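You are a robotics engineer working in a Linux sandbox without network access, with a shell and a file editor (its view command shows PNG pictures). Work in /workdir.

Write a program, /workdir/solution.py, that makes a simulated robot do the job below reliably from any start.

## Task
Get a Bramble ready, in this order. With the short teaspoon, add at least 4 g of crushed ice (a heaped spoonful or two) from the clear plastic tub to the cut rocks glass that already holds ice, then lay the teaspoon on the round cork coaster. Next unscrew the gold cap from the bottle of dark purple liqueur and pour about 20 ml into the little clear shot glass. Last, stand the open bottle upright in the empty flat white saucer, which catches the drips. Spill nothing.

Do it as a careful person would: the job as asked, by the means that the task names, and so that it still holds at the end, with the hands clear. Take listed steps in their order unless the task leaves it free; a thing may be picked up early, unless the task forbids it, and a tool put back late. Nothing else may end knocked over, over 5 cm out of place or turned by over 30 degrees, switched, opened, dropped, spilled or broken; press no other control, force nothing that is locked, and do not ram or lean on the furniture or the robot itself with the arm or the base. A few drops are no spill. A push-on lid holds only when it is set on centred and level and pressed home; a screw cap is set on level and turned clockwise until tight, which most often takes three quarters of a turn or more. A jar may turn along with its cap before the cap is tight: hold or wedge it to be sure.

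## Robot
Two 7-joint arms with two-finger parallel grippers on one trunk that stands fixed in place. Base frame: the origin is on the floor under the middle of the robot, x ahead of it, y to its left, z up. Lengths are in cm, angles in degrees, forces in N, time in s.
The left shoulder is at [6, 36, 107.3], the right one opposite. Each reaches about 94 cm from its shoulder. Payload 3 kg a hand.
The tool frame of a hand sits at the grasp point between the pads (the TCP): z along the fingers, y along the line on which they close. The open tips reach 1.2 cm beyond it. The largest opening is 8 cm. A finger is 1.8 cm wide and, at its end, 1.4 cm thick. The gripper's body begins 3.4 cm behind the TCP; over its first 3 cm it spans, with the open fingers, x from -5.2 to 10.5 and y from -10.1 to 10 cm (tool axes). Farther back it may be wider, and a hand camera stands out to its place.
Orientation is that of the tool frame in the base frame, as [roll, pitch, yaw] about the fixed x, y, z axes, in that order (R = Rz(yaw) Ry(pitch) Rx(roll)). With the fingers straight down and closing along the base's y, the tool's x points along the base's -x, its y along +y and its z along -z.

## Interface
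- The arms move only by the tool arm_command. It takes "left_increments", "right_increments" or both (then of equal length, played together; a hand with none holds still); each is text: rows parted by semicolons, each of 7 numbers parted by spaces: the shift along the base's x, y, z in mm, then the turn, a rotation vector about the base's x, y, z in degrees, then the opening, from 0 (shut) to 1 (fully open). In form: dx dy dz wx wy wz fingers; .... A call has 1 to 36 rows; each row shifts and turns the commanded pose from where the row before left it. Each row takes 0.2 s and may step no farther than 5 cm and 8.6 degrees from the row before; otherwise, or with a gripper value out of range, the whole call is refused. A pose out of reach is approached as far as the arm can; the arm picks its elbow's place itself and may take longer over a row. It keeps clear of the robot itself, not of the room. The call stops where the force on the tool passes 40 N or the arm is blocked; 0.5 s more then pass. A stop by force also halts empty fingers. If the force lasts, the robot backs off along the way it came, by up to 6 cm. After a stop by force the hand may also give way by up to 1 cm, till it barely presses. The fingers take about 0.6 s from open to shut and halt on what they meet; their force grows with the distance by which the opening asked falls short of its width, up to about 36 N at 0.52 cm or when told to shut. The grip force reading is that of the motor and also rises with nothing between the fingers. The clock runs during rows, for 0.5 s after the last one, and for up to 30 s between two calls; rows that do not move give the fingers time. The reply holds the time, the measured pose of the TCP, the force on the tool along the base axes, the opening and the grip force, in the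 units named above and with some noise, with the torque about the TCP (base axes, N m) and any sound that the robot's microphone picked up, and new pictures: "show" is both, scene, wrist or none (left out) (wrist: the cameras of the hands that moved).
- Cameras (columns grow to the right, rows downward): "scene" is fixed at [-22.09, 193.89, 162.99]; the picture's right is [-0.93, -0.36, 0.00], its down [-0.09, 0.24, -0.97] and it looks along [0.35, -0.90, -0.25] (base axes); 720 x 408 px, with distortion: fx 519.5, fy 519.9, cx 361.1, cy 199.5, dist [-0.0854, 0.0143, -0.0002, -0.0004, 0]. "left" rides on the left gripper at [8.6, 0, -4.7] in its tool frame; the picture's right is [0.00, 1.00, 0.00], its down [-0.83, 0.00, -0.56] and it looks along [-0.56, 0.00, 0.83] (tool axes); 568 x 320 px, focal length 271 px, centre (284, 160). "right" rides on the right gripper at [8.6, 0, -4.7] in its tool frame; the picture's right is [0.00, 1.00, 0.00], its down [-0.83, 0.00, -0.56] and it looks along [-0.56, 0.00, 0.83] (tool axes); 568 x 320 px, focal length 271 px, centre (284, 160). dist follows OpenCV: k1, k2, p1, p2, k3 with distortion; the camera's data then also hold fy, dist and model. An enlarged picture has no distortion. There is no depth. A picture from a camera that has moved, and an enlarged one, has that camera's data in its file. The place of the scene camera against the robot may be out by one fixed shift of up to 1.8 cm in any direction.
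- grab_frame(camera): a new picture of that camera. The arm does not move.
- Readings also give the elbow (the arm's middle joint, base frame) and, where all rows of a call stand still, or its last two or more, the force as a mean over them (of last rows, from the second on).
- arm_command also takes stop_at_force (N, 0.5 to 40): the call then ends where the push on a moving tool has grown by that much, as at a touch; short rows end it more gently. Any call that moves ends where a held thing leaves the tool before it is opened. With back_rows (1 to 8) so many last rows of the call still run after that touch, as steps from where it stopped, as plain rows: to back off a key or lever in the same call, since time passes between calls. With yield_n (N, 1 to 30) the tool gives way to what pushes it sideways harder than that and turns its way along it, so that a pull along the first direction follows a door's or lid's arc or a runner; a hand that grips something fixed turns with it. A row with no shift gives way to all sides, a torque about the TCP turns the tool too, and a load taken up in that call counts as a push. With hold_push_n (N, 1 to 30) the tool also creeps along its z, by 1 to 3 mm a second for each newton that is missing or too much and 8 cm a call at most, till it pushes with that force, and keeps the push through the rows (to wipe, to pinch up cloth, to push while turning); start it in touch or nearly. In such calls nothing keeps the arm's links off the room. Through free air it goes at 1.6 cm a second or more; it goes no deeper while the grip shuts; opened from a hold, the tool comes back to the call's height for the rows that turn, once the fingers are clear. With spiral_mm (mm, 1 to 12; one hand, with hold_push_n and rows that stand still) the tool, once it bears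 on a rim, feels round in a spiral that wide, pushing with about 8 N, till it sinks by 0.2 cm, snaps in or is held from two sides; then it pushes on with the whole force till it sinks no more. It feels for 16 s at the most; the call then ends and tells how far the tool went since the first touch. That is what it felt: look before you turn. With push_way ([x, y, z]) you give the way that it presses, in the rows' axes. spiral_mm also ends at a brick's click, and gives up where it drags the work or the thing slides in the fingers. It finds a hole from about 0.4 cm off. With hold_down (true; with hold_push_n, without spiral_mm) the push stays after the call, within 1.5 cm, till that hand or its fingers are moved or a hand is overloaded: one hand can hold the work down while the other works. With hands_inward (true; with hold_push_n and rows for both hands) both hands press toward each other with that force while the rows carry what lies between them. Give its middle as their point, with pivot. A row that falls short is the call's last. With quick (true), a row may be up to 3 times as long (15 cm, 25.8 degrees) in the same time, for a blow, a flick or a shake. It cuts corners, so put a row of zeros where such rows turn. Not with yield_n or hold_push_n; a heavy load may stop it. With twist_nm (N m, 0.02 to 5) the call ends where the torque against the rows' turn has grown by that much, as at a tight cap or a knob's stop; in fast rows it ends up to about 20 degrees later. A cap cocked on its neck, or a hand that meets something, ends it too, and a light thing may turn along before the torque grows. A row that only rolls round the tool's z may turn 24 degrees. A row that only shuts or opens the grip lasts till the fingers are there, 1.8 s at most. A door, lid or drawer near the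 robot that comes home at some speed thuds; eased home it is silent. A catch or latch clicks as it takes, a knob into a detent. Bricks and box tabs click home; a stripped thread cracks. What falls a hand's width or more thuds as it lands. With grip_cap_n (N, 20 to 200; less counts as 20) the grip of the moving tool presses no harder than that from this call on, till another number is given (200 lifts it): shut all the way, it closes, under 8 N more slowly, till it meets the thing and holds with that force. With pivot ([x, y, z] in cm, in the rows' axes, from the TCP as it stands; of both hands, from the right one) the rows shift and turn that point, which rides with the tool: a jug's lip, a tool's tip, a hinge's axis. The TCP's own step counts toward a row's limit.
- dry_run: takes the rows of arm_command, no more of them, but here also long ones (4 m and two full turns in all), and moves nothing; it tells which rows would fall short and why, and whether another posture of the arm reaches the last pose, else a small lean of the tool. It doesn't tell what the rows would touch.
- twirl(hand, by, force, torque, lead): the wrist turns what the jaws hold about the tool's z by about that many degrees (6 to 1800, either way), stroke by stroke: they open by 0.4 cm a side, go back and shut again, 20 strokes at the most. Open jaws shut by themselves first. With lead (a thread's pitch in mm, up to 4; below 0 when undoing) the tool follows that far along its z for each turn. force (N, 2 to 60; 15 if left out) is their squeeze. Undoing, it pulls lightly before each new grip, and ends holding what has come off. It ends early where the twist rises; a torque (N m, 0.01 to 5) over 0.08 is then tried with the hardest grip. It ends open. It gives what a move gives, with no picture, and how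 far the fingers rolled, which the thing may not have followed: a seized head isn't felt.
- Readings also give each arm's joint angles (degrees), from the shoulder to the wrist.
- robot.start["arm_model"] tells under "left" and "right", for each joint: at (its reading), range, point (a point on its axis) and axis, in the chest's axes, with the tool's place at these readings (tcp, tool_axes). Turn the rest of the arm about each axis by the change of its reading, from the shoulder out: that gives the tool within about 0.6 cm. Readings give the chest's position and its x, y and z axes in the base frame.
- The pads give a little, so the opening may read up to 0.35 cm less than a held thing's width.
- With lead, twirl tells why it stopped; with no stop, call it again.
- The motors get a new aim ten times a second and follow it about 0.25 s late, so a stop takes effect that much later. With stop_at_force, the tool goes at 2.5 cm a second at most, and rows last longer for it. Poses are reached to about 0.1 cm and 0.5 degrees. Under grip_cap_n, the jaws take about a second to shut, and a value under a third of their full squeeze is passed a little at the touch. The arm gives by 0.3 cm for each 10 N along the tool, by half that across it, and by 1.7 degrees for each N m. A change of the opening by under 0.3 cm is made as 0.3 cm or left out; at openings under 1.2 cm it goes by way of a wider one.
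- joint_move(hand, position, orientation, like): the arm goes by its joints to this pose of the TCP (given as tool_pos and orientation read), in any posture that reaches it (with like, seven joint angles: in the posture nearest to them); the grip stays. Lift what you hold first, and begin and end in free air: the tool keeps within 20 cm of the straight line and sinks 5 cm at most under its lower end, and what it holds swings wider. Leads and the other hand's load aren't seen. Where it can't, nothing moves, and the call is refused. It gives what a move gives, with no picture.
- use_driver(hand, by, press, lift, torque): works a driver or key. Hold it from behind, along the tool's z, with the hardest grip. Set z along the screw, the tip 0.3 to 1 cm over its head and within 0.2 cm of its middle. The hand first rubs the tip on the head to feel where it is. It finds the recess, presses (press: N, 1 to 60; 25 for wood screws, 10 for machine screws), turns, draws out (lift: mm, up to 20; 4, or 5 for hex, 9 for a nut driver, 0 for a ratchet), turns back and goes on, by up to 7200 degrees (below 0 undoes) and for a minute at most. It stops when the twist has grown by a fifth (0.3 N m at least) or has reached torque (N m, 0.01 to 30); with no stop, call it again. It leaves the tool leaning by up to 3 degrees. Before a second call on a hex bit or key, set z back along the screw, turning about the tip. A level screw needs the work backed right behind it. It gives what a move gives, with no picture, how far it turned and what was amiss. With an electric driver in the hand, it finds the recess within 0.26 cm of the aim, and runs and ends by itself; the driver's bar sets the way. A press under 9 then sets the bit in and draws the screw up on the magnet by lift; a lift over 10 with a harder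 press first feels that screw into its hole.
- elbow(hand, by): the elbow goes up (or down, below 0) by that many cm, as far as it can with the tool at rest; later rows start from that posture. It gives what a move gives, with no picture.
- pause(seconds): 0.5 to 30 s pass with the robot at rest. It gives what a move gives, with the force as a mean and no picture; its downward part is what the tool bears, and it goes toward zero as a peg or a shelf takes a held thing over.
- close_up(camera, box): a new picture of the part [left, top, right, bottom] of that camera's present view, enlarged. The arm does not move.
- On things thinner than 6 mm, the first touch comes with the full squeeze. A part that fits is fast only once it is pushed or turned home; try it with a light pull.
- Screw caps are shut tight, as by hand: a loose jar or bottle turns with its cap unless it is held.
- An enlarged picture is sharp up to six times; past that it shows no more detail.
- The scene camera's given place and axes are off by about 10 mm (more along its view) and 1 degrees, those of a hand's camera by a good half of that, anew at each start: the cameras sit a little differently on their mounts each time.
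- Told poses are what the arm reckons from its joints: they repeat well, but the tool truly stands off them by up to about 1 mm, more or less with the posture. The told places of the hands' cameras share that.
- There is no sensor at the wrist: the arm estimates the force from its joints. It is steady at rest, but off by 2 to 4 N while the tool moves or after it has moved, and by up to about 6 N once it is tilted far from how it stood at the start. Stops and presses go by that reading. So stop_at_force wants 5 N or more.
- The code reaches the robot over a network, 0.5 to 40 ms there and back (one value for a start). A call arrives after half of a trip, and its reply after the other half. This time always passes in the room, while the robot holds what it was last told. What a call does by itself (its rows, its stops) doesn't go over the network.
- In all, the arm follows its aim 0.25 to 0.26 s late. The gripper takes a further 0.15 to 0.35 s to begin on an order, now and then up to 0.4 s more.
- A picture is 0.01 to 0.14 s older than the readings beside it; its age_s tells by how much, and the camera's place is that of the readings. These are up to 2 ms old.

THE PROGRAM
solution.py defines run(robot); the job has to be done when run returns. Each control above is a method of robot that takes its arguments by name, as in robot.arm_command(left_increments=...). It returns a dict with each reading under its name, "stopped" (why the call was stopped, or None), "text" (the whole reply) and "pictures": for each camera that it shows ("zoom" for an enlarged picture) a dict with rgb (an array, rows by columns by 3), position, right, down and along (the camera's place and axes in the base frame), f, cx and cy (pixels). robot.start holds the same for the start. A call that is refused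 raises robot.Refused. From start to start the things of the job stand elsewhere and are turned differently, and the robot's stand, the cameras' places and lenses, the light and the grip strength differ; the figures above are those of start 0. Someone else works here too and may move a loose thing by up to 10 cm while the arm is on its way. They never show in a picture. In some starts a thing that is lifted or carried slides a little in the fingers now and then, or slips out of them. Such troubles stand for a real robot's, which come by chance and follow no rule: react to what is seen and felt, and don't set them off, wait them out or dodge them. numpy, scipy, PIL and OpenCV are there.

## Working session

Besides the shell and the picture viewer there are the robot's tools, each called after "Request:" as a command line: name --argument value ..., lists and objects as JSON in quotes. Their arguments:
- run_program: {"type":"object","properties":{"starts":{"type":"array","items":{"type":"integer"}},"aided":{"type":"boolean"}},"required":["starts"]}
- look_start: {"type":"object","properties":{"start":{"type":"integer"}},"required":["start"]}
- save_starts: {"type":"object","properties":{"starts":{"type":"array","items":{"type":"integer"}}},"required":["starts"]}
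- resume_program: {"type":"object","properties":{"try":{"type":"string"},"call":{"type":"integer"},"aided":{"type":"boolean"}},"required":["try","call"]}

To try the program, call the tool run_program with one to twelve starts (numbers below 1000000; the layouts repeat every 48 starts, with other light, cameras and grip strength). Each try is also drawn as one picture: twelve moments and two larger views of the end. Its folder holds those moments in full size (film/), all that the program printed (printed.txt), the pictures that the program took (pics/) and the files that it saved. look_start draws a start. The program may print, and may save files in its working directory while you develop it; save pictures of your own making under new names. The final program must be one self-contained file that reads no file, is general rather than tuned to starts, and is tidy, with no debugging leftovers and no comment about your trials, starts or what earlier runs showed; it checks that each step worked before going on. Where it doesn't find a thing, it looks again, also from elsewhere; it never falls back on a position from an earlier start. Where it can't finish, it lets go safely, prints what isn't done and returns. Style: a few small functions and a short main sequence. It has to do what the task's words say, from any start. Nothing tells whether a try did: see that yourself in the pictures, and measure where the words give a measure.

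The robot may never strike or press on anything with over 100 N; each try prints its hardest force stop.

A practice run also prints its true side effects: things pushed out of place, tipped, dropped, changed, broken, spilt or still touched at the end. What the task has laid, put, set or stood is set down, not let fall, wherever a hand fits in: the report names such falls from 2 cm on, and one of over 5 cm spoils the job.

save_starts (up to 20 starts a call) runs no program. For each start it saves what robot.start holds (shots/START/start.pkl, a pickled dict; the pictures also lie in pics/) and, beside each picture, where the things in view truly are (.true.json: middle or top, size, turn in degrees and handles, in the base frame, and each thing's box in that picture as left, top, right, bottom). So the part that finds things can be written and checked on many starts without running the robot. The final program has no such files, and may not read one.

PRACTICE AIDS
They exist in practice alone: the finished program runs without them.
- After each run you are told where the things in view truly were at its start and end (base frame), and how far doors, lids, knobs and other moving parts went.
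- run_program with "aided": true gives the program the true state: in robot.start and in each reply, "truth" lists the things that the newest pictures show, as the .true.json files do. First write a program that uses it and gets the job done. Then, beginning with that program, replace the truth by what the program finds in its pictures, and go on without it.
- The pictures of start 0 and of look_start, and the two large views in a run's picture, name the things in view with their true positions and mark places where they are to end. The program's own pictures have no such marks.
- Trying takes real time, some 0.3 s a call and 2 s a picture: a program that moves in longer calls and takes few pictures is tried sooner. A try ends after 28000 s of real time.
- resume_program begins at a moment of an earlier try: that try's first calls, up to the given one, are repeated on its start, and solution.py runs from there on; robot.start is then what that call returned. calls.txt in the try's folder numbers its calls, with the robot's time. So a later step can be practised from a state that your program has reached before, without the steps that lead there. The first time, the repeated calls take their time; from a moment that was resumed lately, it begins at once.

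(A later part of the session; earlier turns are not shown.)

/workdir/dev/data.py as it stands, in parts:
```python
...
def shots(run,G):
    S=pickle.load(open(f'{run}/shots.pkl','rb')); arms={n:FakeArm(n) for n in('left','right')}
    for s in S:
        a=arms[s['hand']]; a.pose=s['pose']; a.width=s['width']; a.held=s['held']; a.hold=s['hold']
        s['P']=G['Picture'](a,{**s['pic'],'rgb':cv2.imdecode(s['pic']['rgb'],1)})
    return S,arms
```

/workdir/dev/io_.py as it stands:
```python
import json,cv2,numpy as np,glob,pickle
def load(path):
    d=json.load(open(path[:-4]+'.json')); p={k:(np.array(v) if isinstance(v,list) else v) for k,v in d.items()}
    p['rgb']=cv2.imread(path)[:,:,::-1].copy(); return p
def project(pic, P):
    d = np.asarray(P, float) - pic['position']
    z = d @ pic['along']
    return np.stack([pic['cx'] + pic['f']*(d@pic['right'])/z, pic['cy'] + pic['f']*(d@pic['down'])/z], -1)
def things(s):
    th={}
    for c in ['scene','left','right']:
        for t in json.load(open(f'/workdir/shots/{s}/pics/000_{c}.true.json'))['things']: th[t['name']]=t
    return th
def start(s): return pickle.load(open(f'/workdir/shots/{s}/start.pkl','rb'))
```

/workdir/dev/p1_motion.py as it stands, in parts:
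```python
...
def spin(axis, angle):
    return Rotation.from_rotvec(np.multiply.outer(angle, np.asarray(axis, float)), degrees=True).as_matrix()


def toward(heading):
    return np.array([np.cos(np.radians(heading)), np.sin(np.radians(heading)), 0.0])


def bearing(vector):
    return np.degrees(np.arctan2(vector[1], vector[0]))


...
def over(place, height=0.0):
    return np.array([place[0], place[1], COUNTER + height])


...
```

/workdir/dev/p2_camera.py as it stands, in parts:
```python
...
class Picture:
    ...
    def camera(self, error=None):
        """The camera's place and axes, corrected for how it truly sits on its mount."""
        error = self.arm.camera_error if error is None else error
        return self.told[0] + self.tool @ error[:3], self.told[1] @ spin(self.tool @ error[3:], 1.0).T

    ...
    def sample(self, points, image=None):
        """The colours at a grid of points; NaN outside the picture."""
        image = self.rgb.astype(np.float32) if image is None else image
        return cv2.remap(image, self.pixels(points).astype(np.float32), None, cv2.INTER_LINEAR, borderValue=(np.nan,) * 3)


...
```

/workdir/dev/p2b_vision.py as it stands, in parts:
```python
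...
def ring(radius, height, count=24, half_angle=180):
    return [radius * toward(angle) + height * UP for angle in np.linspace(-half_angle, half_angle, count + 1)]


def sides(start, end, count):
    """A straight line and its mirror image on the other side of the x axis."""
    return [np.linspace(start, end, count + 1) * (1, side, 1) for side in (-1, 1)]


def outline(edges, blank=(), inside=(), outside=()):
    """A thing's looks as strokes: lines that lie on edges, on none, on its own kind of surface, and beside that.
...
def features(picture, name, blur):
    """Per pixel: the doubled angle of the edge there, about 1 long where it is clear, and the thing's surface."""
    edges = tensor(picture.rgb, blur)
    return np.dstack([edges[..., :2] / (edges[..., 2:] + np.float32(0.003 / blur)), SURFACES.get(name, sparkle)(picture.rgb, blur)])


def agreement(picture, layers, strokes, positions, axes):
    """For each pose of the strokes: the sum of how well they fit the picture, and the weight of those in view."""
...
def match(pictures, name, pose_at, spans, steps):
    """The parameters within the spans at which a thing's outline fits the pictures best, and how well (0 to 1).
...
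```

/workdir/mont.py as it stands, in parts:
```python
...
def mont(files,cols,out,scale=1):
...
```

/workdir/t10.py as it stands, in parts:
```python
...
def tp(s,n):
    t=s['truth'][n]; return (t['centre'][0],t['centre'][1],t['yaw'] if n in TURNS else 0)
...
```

View /workdir/v/a.png

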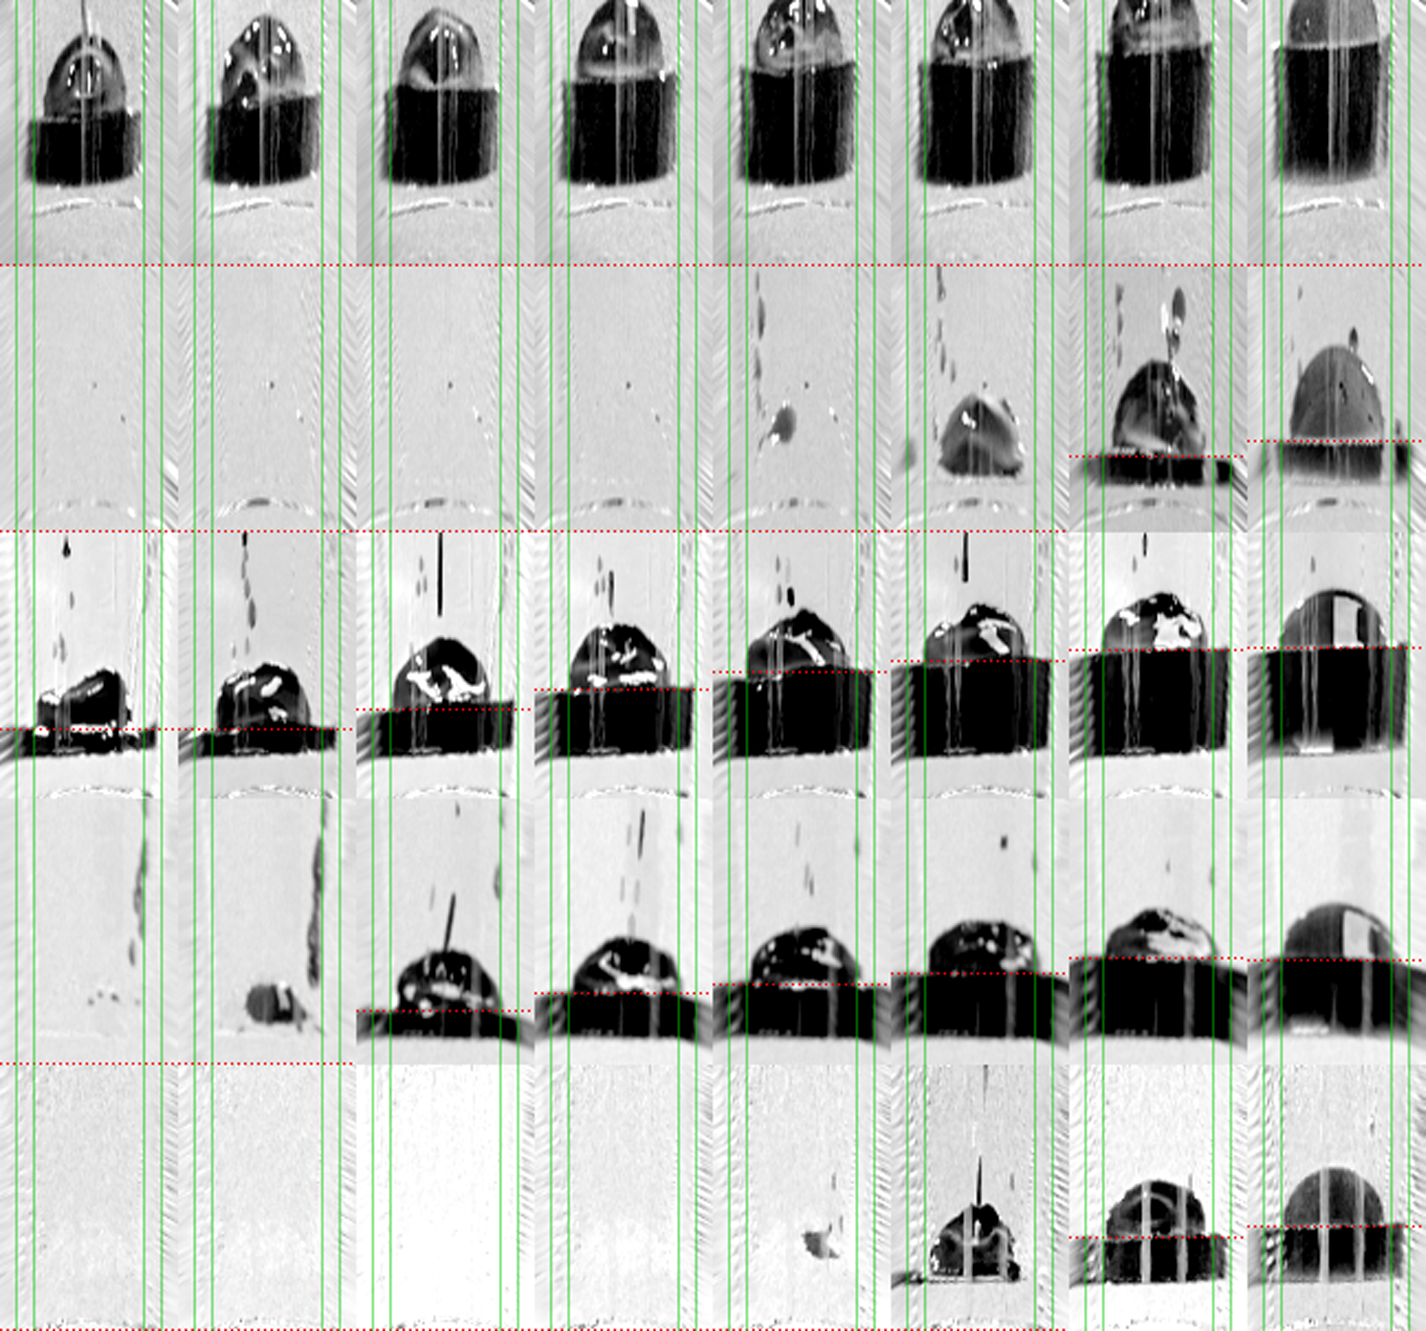

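```bash
cd /workdir; cat > t31.py <<'E'
from t14 import *
CAL=pickle.load(open('v/cal.pkl','rb')); ims=[]
z=np.arange(0.4,5.4,.04); TH=np.arange(-76,77,2)
for run,st in (('013_start0',0),('016_start3',3),('016_start8',8),('016_start12',12),('016_start21',21)):
  S,arms=shots(f'runs/{run}',G)
  for h in arms: arms[h].camera_error=CAL.get((st,h),np.zeros(6))
  for off in ((0,0),(.3,0),(-.3,0),(0,.3),(0,-.3)):
    L=[s for s in S if s['tag']=='level']; ref=L[0]['P']; g=np.add(tp(L[0],'shot glass')[:2],off); h=bearing(ref.camera()[0]-over(g))
    W=np.array([[over(g,zz)+(1.8+.108*zz)*toward(h+t) for t in TH] for zz in z])
    lg=lambda P:np.log(P.sample(W).mean(2)+10)-np.log(np.median(P.rgb)+10)
    before=lg(ref); out=[]
    for s in L[-8:]:
        d=before-lg(s['P']); cs=np.cumsum(np.clip(d,0,.6)-.28,0); gain=cs-np.minimum.accumulate(cs); top=gain.argmax(0)
        bot=np.where(np.arange(len(z))[:,None]<=top,cs,9e9).argmin(0); ok=(gain.max(0)>1)&(z[bot]<2.3)
        dep=np.percentile((top-bot)[ok],22)*.04 if ok.sum()>40 else 0
        out.append('%.2f %4.1fml n%2d'%(dep,np.pi*dep*(1.6+.065*dep)**2,ok.sum()))
        im=np.dstack([np.clip(220-d*200,0,255)]*3).astype(np.uint8); c=np.arange(len(TH))[ok]; im[top[ok],c]=(0,0,255); im[bot[ok],c]=(0,255,0)
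        if off==(0,0): ims.append(im[::-1])
    print(run[4:],*out,sep=' | ')
mont(ims,8,'v/a.png',2.2)
E
python3 t31.py
```

```text
start0 | 1.24 11.0ml n59 | 1.52 13.8ml n58 | 1.80 16.7ml n58 | 1.92 17.9ml n59 | 2.19 20.9ml n59 | 2.31 22.2ml n59 | 2.51 24.5ml n59 | 2.56 25.0ml n55
start0 | 1.21 10.7ml n57 | 1.52 13.8ml n57 | 1.73 16.0ml n57 | 1.88 17.5ml n57 | 2.13 20.3ml n57 | 2.25 21.6ml n57 | 2.48 24.2ml n57 | 2.52 24.6ml n51
start0 | 1.32 11.8ml n60 | 1.56 14.2ml n60 | 1.96 18.4ml n60 | 2.04 19.2ml n60 | 2.32 22.3ml n60 | 2.44 23.7ml n60 | 2.64 26.0ml n60 | 2.65 26.2ml n57
start0 | 1.26 11.2ml n58 | 1.52 13.8ml n58 | 1.86 17.3ml n58 | 1.99 18.7ml n59 | 2.24 21.4ml n59 | 2.32 22.3ml n58 | 2.55 25.0ml n59 | 2.56 25.1ml n56
start0 | 1.24 11.0ml n61 | 1.52 13.8ml n62 | 1.76 16.3ml n61 | 1.92 17.9ml n62 | 2.20 21.0ml n62 | 2.28 21.9ml n62 | 2.54 24.8ml n62 | 2.53 24.8ml n57
start3 | 0.00  0.0ml n 0 | 0.00  0.0ml n 0 | 0.00  0.0ml n 0 | 0.00  0.0ml n 0 | 0.00  0.0ml n 1 | 0.00  0.0ml n35 | 0.56  4.7ml n59 | 1.00  8.7ml n55
start3 | 0.00  0.0ml n 0 | 0.00  0.0ml n 0 | 0.00  0.0ml n 0 | 0.00  0.0ml n 0 | 0.00  0.0ml n 0 | 0.00  0.0ml n34 | 0.56  4.7ml n56 | 1.12  9.8ml n53
start3 | 0.00  0.0ml n 0 | 0.00  0.0ml n 0 | 0.00  0.0ml n 0 | 0.00  0.0ml n 0 | 0.00  0.0ml n 9 | 0.00  0.0ml n35 | 0.64  5.4ml n60 | 0.68  5.8ml n61
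start3 | 0.00  0.0ml n 0 | 0.00  0.0ml n 0 | 0.00  0.0ml n 0 | 0.00  0.0ml n 0 | 0.00  0.0ml n 0 | 0.00  0.0ml n34 | 0.60  5.1ml n58 | 1.04  9.1ml n53
start3 | 0.00  0.0ml n 0 | 0.00  0.0ml n 0 | 0.00  0.0ml n 0 | 0.00  0.0ml n 0 | 0.00  0.0ml n 5 | 0.00  0.0ml n36 | 0.57  4.8ml n57 | 1.16 10.2ml n54
start8 | 0.44  3.7ml n68 | 0.48  4.0ml n68 | 0.88  7.6ml n69 | 1.20 10.6ml n69 | 1.48 13.4ml n69 | 1.68 15.4ml n69 | 1.88 17.5ml n69 | 1.88 17.5ml n68
start8 | 0.44  3.7ml n62 | 0.48  4.0ml n62 | 0.92  8.0ml n62 | 1.20 10.6ml n62 | 1.54 14.0ml n62 | 1.81 16.8ml n62 | 1.90 17.7ml n62 | 1.88 17.5ml n62
start8 | 0.59  5.0ml n68 | 0.48  4.0ml n69 | 0.88  7.6ml n69 | 1.24 11.0ml n69 | 1.48 13.4ml n69 | 1.72 15.8ml n69 | 1.88 17.5ml n70 | 1.92 17.9ml n69
start8 | 0.56  4.7ml n66 | 0.48  4.0ml n67 | 0.88  7.6ml n67 | 1.20 10.6ml n67 | 1.44 13.0ml n67 | 1.68 15.4ml n67 | 1.84 17.1ml n67 | 1.84 17.1ml n67
start8 | 0.56  4.7ml n63 | 0.52  4.4ml n63 | 0.96  8.3ml n63 | 1.28 11.4ml n64 | 1.60 14.6ml n64 | 1.91 17.8ml n64 | 1.95 18.2ml n63 | 1.92 17.9ml n63
start12 | 0.00  0.0ml n 0 | 0.00  0.0ml n23 | 0.49  4.1ml n66 | 0.80  6.9ml n67 | 0.98  8.5ml n67 | 1.16 10.2ml n67 | 1.40 12.6ml n67 | 1.36 12.2ml n67
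start12 | 0.00  0.0ml n 0 | 0.00  0.0ml n24 | 0.48  4.0ml n67 | 0.80  6.9ml n68 | 0.99  8.6ml n68 | 1.19 10.5ml n68 | 1.36 12.2ml n68 | 1.32 11.8ml n68
start12 | 0.00  0.0ml n 0 | 0.00  0.0ml n24 | 0.88  7.6ml n59 | 1.16 10.2ml n60 | 1.36 12.2ml n60 | 1.64 15.0ml n60 | 1.44 13.0ml n60 | 1.40 12.6ml n60
start12 | 0.00  0.0ml n 0 | 0.00  0.0ml n23 | 0.48  4.0ml n66 | 0.80  6.9ml n66 | 0.96  8.3ml n66 | 1.13 10.0ml n66 | 1.37 12.3ml n66 | 1.32 11.8ml n66
start12 | 0.00  0.0ml n 0 | 0.00  0.0ml n25 | 0.52  4.4ml n67 | 0.84  7.2ml n68 | 1.00  8.7ml n68 | 1.16 10.2ml n68 | 1.40 12.6ml n68 | 1.36 12.2ml n68
start21 | 0.00  0.0ml n 0 | 0.00  0.0ml n 0 | 0.00  0.0ml n 0 | 0.00  0.0ml n 0 | 0.00  0.0ml n 8 | 0.40  3.3ml n44 | 0.88  7.6ml n63 | 1.00  8.7ml n62
start21 | 0.00  0.0ml n 0 | 0.00  0.0ml n 0 | 0.00  0.0ml n 0 | 0.00  0.0ml n 0 | 0.00  0.0ml n 9 | 0.32  2.6ml n47 | 0.88  7.6ml n67 | 1.04  9.1ml n65
start21 | 0.00  0.0ml n 0 | 0.00  0.0ml n 0 | 0.00  0.0ml n 0 | 0.00  0.0ml n 0 | 0.00  0.0ml n 7 | 0.60  5.1ml n42 | 0.84  7.2ml n61 | 1.04  9.1ml n59
start21 | 0.00  0.0ml n 0 | 0.00  0.0ml n 0 | 0.00  0.0ml n 0 | 0.00  0.0ml n 0 | 0.00  0.0ml n 9 | 0.38  3.1ml n44 | 0.85  7.3ml n66 | 1.03  9.0ml n64
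start21 | 0.00  0.0ml n 0 | 0.00  0.0ml n 0 | 0.00  0.0ml n 0 | 0.00  0.0ml n 0 | 0.00  0.0ml n 7 | 0.69  5.9ml n43 | 1.32 11.8ml n58 | 1.48 13.4ml n58
```

View /workdir/v/a.png

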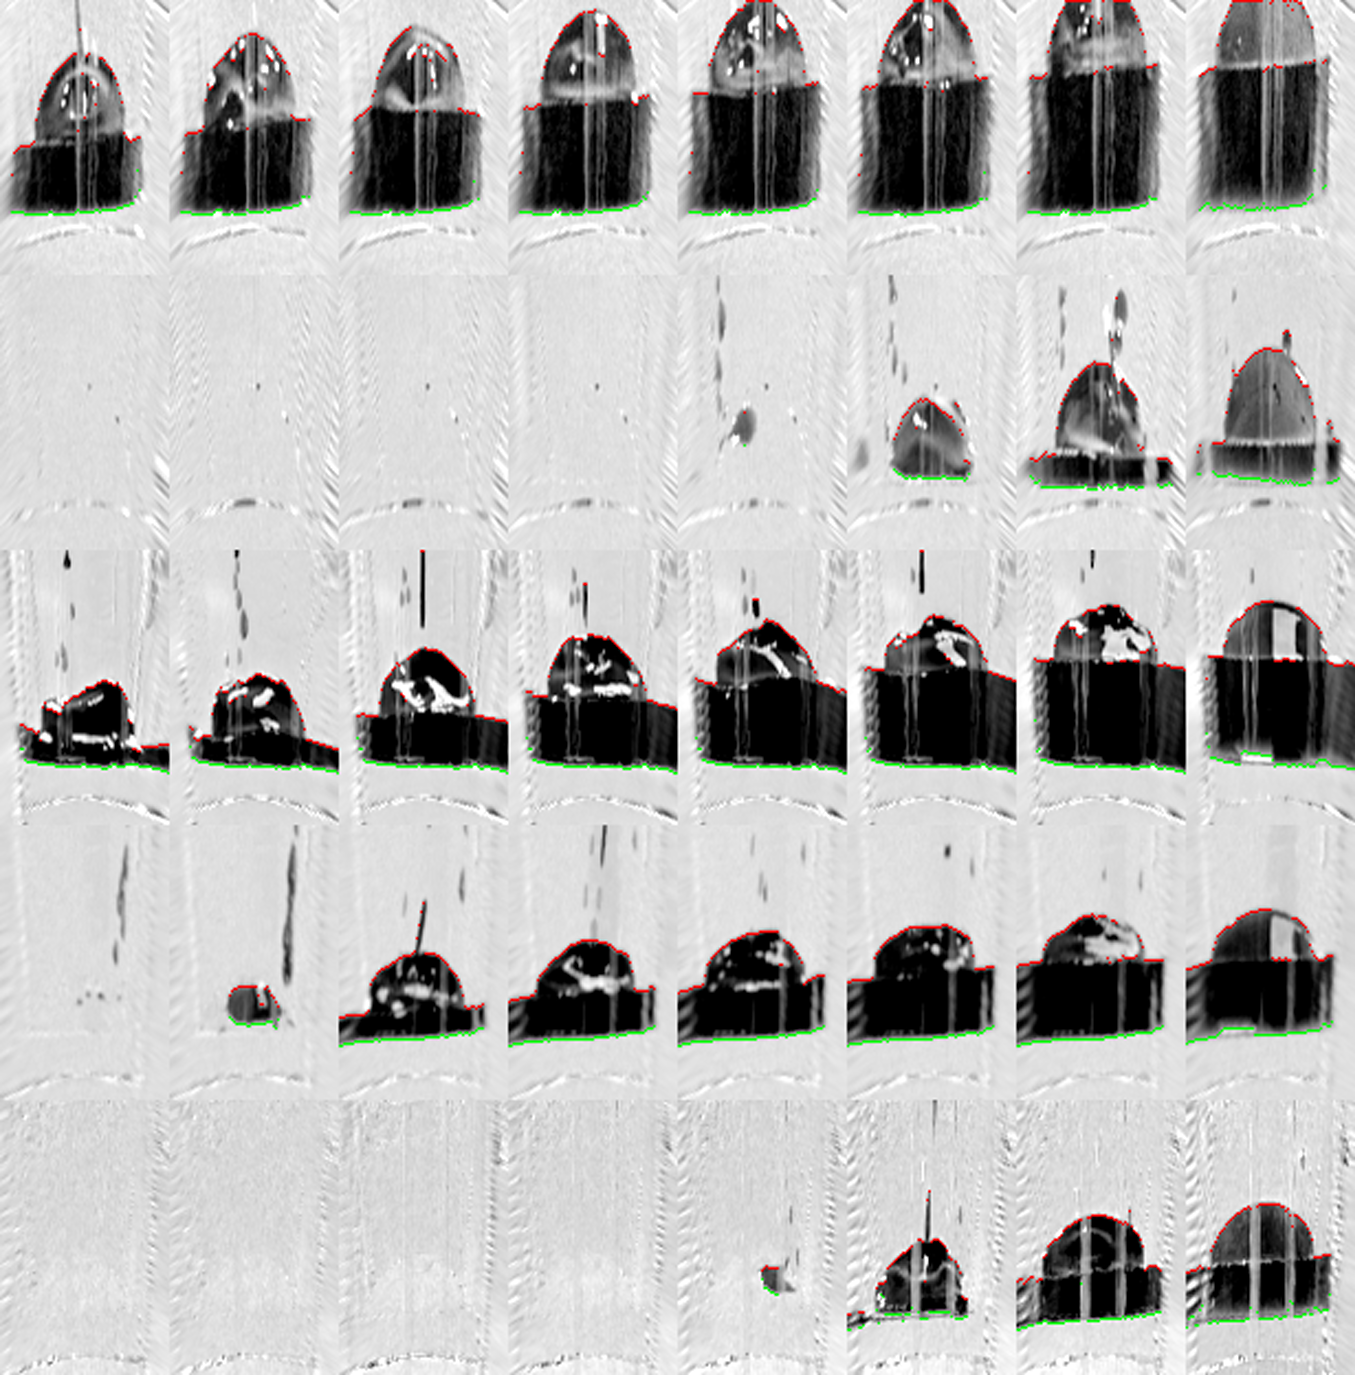

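```bash
cd /workdir; cat > t32.py <<'E'
from t14 import *
CAL=pickle.load(open('v/cal.pkl','rb')); D=[]
z=np.arange(0.4,5.4,.04); TH=np.arange(-80,81,2)
for run,st in (('013_start0',0),('016_start3',3),('016_start8',8),('016_start12',12),('016_start21',21)):
  S,arms=shots(f'runs/{run}',G)
  for h in arms: arms[h].camera_error=CAL.get((st,h),np.zeros(6))
  D.append([s for s in S if s['tag']=='level'])
for dr,tau,pc in ((0,.28,22),(0,.28,12),(.15,.28,12),(.15,.2,12),(0,.2,12),(.15,.2,18)):
  o=[]
  for L in D:
   R=[]
   for off in ((0,0),(.3,0),(-.3,0),(0,.3),(0,-.3)):
    ref=L[0]['P']; g=np.add(tp(L[0],'shot glass')[:2],off); h=bearing(ref.camera()[0]-over(g))
    W=over(g)+z[:,None,None]*UP+(1.8+dr+.108*z)[:,None,None]*np.array([toward(h+t) for t in TH])
    lg=lambda P:np.log(P.sample(W).mean(2)+10)-np.log(np.median(P.rgb)+10)
    before=lg(ref); out=[]
    for s in L[-2:]:
        d=before-lg(s['P']); cs=np.cumsum(np.clip(d,0,2*tau)-tau,0); gain=cs-np.minimum.accumulate(cs); top=gain.argmax(0)
        bot=np.where(np.arange(len(z))[:,None]<=top,cs,9e9).argmin(0); ok=(gain.max(0)>4*tau)&(z[bot]<2.3)
        dep=np.percentile((top-bot)[ok],pc)*.04 if ok.sum()>40 else 0
        out.append(np.pi*dep*(1.6+.065*dep)**2)
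    R.append(out)
   R=np.array(R); o.append('%.1f-%.1f %.1f-%.1f'%(R[:,0].min(),R[:,0].max(),R[:,1].min(),R[:,1].max()))
  print(dr,tau,pc,*o,sep=' | ')
E
python3 t32.py
```

```text
0 | 0.28 | 22 | 24.2-25.8 24.6-26.0 | 4.5-5.2 5.4-10.2 | 17.1-17.9 17.1-17.9 | 12.2-13.0 11.8-12.6 | 7.2-11.0 8.7-13.0
0 | 0.28 | 12 | 23.7-25.6 22.8-25.6 | 4.0-4.8 5.1-9.3 | 16.7-17.9 16.7-17.5 | 11.8-12.2 11.4-12.2 | 6.9-10.2 8.2-12.6
0.15 | 0.28 | 12 | 23.2-24.2 22.9-23.7 | 3.3-4.0 5.2-6.1 | 16.7-17.5 16.7-17.1 | 11.4-12.2 11.0-11.8 | 6.9-7.2 8.3-8.7
0.15 | 0.2 | 12 | 23.2-24.7 23.7-25.4 | 4.0-4.4 5.1-6.1 | 16.7-17.9 17.0-17.5 | 11.8-12.6 11.4-12.6 | 7.2-7.6 8.7-9.1
0 | 0.2 | 12 | 24.1-26.0 23.9-27.0 | 3.8-5.2 5.1-5.8 | 17.1-17.9 17.1-17.9 | 11.8-12.7 11.8-12.6 | 7.2-10.2 8.7-12.6
0.15 | 0.2 | 18 | 24.1-25.1 25.7-31.0 | 4.0-4.4 5.7-7.6 | 16.7-17.9 17.1-17.9 | 12.2-13.4 11.8-12.6 | 7.5-7.6 8.7-9.1
```

```bash
cd /workdir; cat > t33.py <<'E'
from t14 import *
CAL=pickle.load(open('v/cal.pkl','rb')); D=[]
for st in (1,3,4,8,12,13,21,26):
    S,arms=shots(f'runs/016_start{st}',G)
    for h in arms: arms[h].camera_error=CAL[st,h]
    D+=[(st,s) for s in S if s['tag'] in('check spoon','glance coaster','glance tub') and .5<s['width']<1]
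SURFACES['held spoon']=sparkle
def refit(P,name,hold,spans,steps):
    def pose_at(v,_):
        turn=P.tool@spin((0,1,0),v[:,1]); axes=turn@hold[1]
        return P.tcp+turn@hold[0]+v[:,:1]*axes[:,:,0],axes
    best,sc=match([P],name,pose_at,spans,steps)
    a,b=pose_at(best[None],0); return best,sc,a[0],b[0]
def oval(c,a,b,z,egg=0,n=30,half=160): return [(c+a*x,b*y*(1-egg*x),z) for x,y,_ in ring(1,0,n,half)]
if __name__=='__main__':
  good=[(st,s) for st,s in D if s['truth']['teaspoon']['tilt']<=2 and s['tag']=='check spoon'][:6]; F=[features(s['P'],'held spoon',1.0) for _,s in good]; print(len(good))
  def sc(v):
    o=outline([oval(*v)]); T=np.zeros(2)
    for (_,s),f in zip(good,F):
        p,R=s['pose']; T+=np.ravel(agreement(s['P'],f,o,(p+R@s['hold'][0])[None],(R@s['hold'][1])[None]))
    return T[0]/T[1]
  R=sorted(((sc(v),v) for v in product(np.arange(4.5,4.9,.05),np.arange(2.1,2.5,.05),np.arange(1.3,1.55,.05),(.7,.9,1.1,1.3),(0,.05,.1,.15))),reverse=True)
  for a,b in R[:5]: print('%.2f'%a,np.array(b))
  v=R[0][1]
  OUTLINES['held spoon']=outline([oval(*v)],outside=[oval(v[0],v[1]-.35,v[2]-.3,v[3],v[4],20)])
  for st,s in D:
    best,sc,pos,axes=refit(s['P'],'held spoon',s['hold'],(1.6,16),(.15,3)); T=s['truth']['teaspoon']
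    print(st,s['tag'],s['time'],best,'%.2f'%sc,'err',axes.T@(pos+axes@[0,0,.7]-T['centre']),'tilt %.0f true %.0f'%(np.degrees(np.arccos(axes[2,2])),T['tilt']))
E
python3 t33.py
```

```text
5
0.54 [4.8  2.25 1.4  1.3  0.1 ]
0.54 [4.9  2.3  1.45 0.9  0.1 ]
0.54 [4.9  2.35 1.45 0.9  0.1 ]
0.53 [4.75 2.2  1.4  1.3  0.05]
0.53 [4.85 2.25 1.45 1.1  0.1 ]
1 check spoon 83.8 [  0.85 -14.  ] 0.47 err [ 0.7   0.05 -0.64] tilt 14 true 13
1 glance tub 92.0 [  0.33 -17.67] 0.19 err [ 0.12  0.07 -0.75] tilt 28 true 17
1 glance tub 93.7 [  1.02 -13.  ] 0.27 err [ 0.92  0.06 -0.55] tilt 53 true 43
1 check spoon 113.8 [-0.05 10.33] 0.17 err [0.13 0.09 0.42] tilt 10 true 13
1 glance tub 118.8 [ 0.65 11.  ] 0.12 err [0.91 0.13 0.51] tilt 1 true 18
1 glance tub 120.7 [  0.2 -17. ] 0.25 err [ 0.06  0.11 -0.68] tilt 57 true 43
3 check spoon 72.5 [ 0.5  -4.67] 0.42 err [ 0.44 -0.03 -0.22] tilt 4 true 3
3 glance tub 78.0 [  0.98 -16.33] 0.43 err [ 0.83 -0.02 -0.75] tilt 26 true 11
3 glance tub 79.7 [ 0.02 -7.  ] 0.53 err [-0.03  0.06 -0.35] tilt 47 true 40
3 check spoon 99.4 [ 0.48 -5.  ] 0.47 err [ 0.38 -0.   -0.16] tilt 5 true 3
3 glance tub 104.1 [ 0.   -2.33] 0.50 err [-0.   -0.02 -0.1 ] tilt 12 true 10
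3 glance tub 105.9 [-0.03 -1.67] 0.67 err [-0.02  0.06 -0.11] tilt 42 true 40
3 check spoon 125.9 [ 0.37 -4.  ] 0.43 err [ 0.28  0.03 -0.14] tilt 4 true 3
3 glance coaster 132.7 [ 0.02 -2.  ] 0.41 err [-0.03  0.08 -0.14] tilt 2 true 3
3 glance coaster 134.2 [ 0.03 -2.33] 0.49 err [-0.01 -0.   -0.08] tilt 2 true 3
4 check spoon 79.0 [-0.03  1.  ] 0.45 err [-0.02 -0.14  0.02] tilt 1 true 2
4 glance tub 84.7 [-0.12 -0.67] 0.24 err [-0.15 -0.07 -0.08] tilt 11 true 11
4 glance tub 86.5 [-0.08 -1.  ] 0.48 err [-0.14 -0.04 -0.03] tilt 41 true 40
8 check spoon 48.0 [ 0.12 -2.  ] 0.41 err [ 0.09  0.02 -0.08] tilt 3 true 1
8 glance tub 54.1 [ 0.05 -3.  ] 0.45 err [ 0.03 -0.01 -0.07] tilt 13 true 10
8 glance tub 55.7 [-0.07 -2.  ] 0.40 err [-0.14 -0.02 -0.02] tilt 42 true 40
8 check spoon 74.7 [ 0.33 -6.67] 0.31 err [ 0.32 -0.04 -0.11] tilt 7 true 6
8 glance tub 80.5 [-0.12 -6.33] 0.57 err [-0.01 -0.02  0.06] tilt 16 true 13
8 glance tub 82.1 [ -0.25 -12.  ] 0.49 err [-0.24 -0.03 -0.04] tilt 52 true 43
8 check spoon 101.7 [-0.12 -7.33] 0.40 err [ 0.04 -0.01  0.1 ] tilt 7 true 4
8 glance coaster 107.1 [-0.13 -9.33] 0.51 err [-0.11 -0.02 -0.1 ] tilt 9 true 7
8 glance coaster 108.7 [-0.05 -7.67] 0.46 err [ 0.03  0.06 -0.09] tilt 8 true 7
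12 check spoon 79.1 [ 0.37 -8.  ] 0.41 err [ 0.18  0.01 -0.23] tilt 8 true 13
12 glance tub 84.6 [  0.45 -12.67] 0.47 err [ 0.29  0.02 -0.5 ] tilt 22 true 17
12 glance tub 86.5 [  0.78 -11.  ] 0.27 err [ 0.61  0.05 -0.38] tilt 51 true 42
13 check spoon 44.4 [ 0.02 -0.67] 0.53 err [-0.02 -0.03 -0.02] tilt 1 true 0
13 glance tub 50.0 [-0.12 -9.67] 0.36 err [ 0.02 -0.   -0.11] tilt 20 true 15
13 glance tub 51.7 [ -0.17 -10.  ] 0.55 err [-0.05  0.06 -0.16] tilt 50 true 45
13 check spoon 71.5 [ -0.25 -11.67] 0.33 err [-0.08  0.05 -0.02] tilt 12 true 8
21 check spoon 43.8 [-0.02 -2.  ] 0.35 err [-0.06 -0.05 -0.05] tilt 2 true 3
21 glance tub 51.9 [ 0.13 -8.  ] 0.20 err [ 0.12 -0.   -0.27] tilt 18 true 10
21 glance tub 53.7 [ 0.1  -8.67] 0.29 err [-0.01 -0.09 -0.39] tilt 49 true 40
21 check spoon 74.7 [ 0.25 -4.67] 0.33 err [ 0.24 -0.02 -0.21] tilt 4 true 3
21 glance tub 79.5 [ 0.12 -3.33] 0.26 err [ 0.09 -0.04 -0.14] tilt 13 true 10
21 glance tub 81.3 [ 0.08 -5.  ] 0.37 err [-0.01 -0.06 -0.2 ] tilt 45 true 40
21 check spoon 100.4 [ 0.62 -6.  ] 0.31 err [ 0.55 -0.1  -0.28] tilt 6 true 3
21 glance coaster 107.1 [ 0.07 -5.33] 0.43 err [-0.01 -0.06 -0.22] tilt 5 true 3
21 glance coaster 108.6 [-0.02 -5.  ] 0.43 err [-0.05 -0.12 -0.25] tilt 5 true 3
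26 check spoon 75.7 [-0.03  0.  ] 0.40 err [-0.06  0.06 -0.01] tilt 1 true 2
26 glance tub 83.4 [ 0.02 -2.67] 0.28 err [-0.04 -0.01 -0.18] tilt 12 true 10
26 glance tub 85.4 [ 0.   -6.67] 0.47 err [-0.16 -0.05 -0.24] tilt 46 true 40
26 check spoon 105.4 [ 0.43 -4.  ] 0.34 err [ 0.34 -0.07 -0.16] tilt 4 true 2
26 glance tub 110.8 [ 0.08 -2.33] 0.38 err [ 0.01 -0.04 -0.14] tilt 12 true 11
26 glance tub 112.6 [-0.05 -6.67] 0.51 err [-0.19 -0.04 -0.29] tilt 47 true 41
```

```bash
cd /workdir; cat > t34.py <<'E'
from t33 import *
for v in ((4.8,2.25,1.4,1.3,.1),(4.75,2.2,1.38,1.3,.08),(4.8,2.3,1.42,1.1,.1),(4.75,2.25,1.4,1.1,.08)):
 for inset in (.6,):
  for extra in (0,1):
    OUTLINES['held spoon']=outline([oval(*v)]+(sides((-.5,.24,1.1),(2,.2,1.4),4) if extra else []),outside=[oval(v[0],v[1]-inset,v[2]-inset*.8,v[3],v[4],16)])
    R=[]
    for st,s in D:
        if st in(1,12): continue
        best,sc,pos,axes=refit(s['P'],'held spoon',s['hold'],(1.6,16),(.15,3)); T=s['truth']['teaspoon']
        R.append((*(axes.T@(pos+axes@[0,0,.7]-T['centre']))[::2],np.degrees(np.arccos(axes[2,2]))-T['tilt'],sc))
    R=np.array(R); print(v,inset,extra,'mean',R.mean(0),'sd',R.std(0),'max',abs(R).max(0),R[:,3].min())
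E
python3 t34.py
```

```text
(4.8, 2.25, 1.4, 1.3, 0.1) 0.6 0 mean [ 0.06 -0.13  2.42  0.44] sd [0.19 0.11 2.14 0.09] max [0.55 0.39 8.67 0.65] 0.29891722997029624
(4.8, 2.25, 1.4, 1.3, 0.1) 0.6 1 mean [ 0.03 -0.12  2.36  0.49] sd [0.17 0.1  2.37 0.08] max [0.43 0.38 8.57 0.69] 0.3495035924409565
(4.75, 2.2, 1.38, 1.3, 0.08) 0.6 0 mean [ 0.08 -0.08  1.37  0.44] sd [0.19 0.12 2.4  0.09] max [ 0.53  0.52 11.67  0.64] 0.27399346033732097
(4.75, 2.2, 1.38, 1.3, 0.08) 0.6 1 mean [ 0.04 -0.08  1.45  0.49] sd [0.17 0.1  2.39 0.08] max [0.43 0.35 7.67 0.68] 0.349056319186562
(4.8, 2.3, 1.42, 1.1, 0.1) 0.6 0 mean [ 0.08 -0.1   1.8   0.44] sd [0.17 0.11 2.4  0.09] max [0.65 0.36 8.   0.65] 0.2778294245402018
(4.8, 2.3, 1.42, 1.1, 0.1) 0.6 1 mean [ 0.05 -0.08  1.49  0.49] sd [0.13 0.1  2.33 0.08] max [0.38 0.36 8.   0.68] 0.3267953019393118
(4.75, 2.25, 1.4, 1.1, 0.08) 0.6 0 mean [ 0.09 -0.06  0.94  0.44] sd [0.19 0.11 2.04 0.09] max [0.63 0.33 7.33 0.66] 0.2620289166768392
(4.75, 2.25, 1.4, 1.1, 0.08) 0.6 1 mean [ 0.03 -0.04  0.49  0.49] sd [0.14 0.11 2.13 0.08] max [0.47 0.33 7.33 0.69] 0.320650201094778
```

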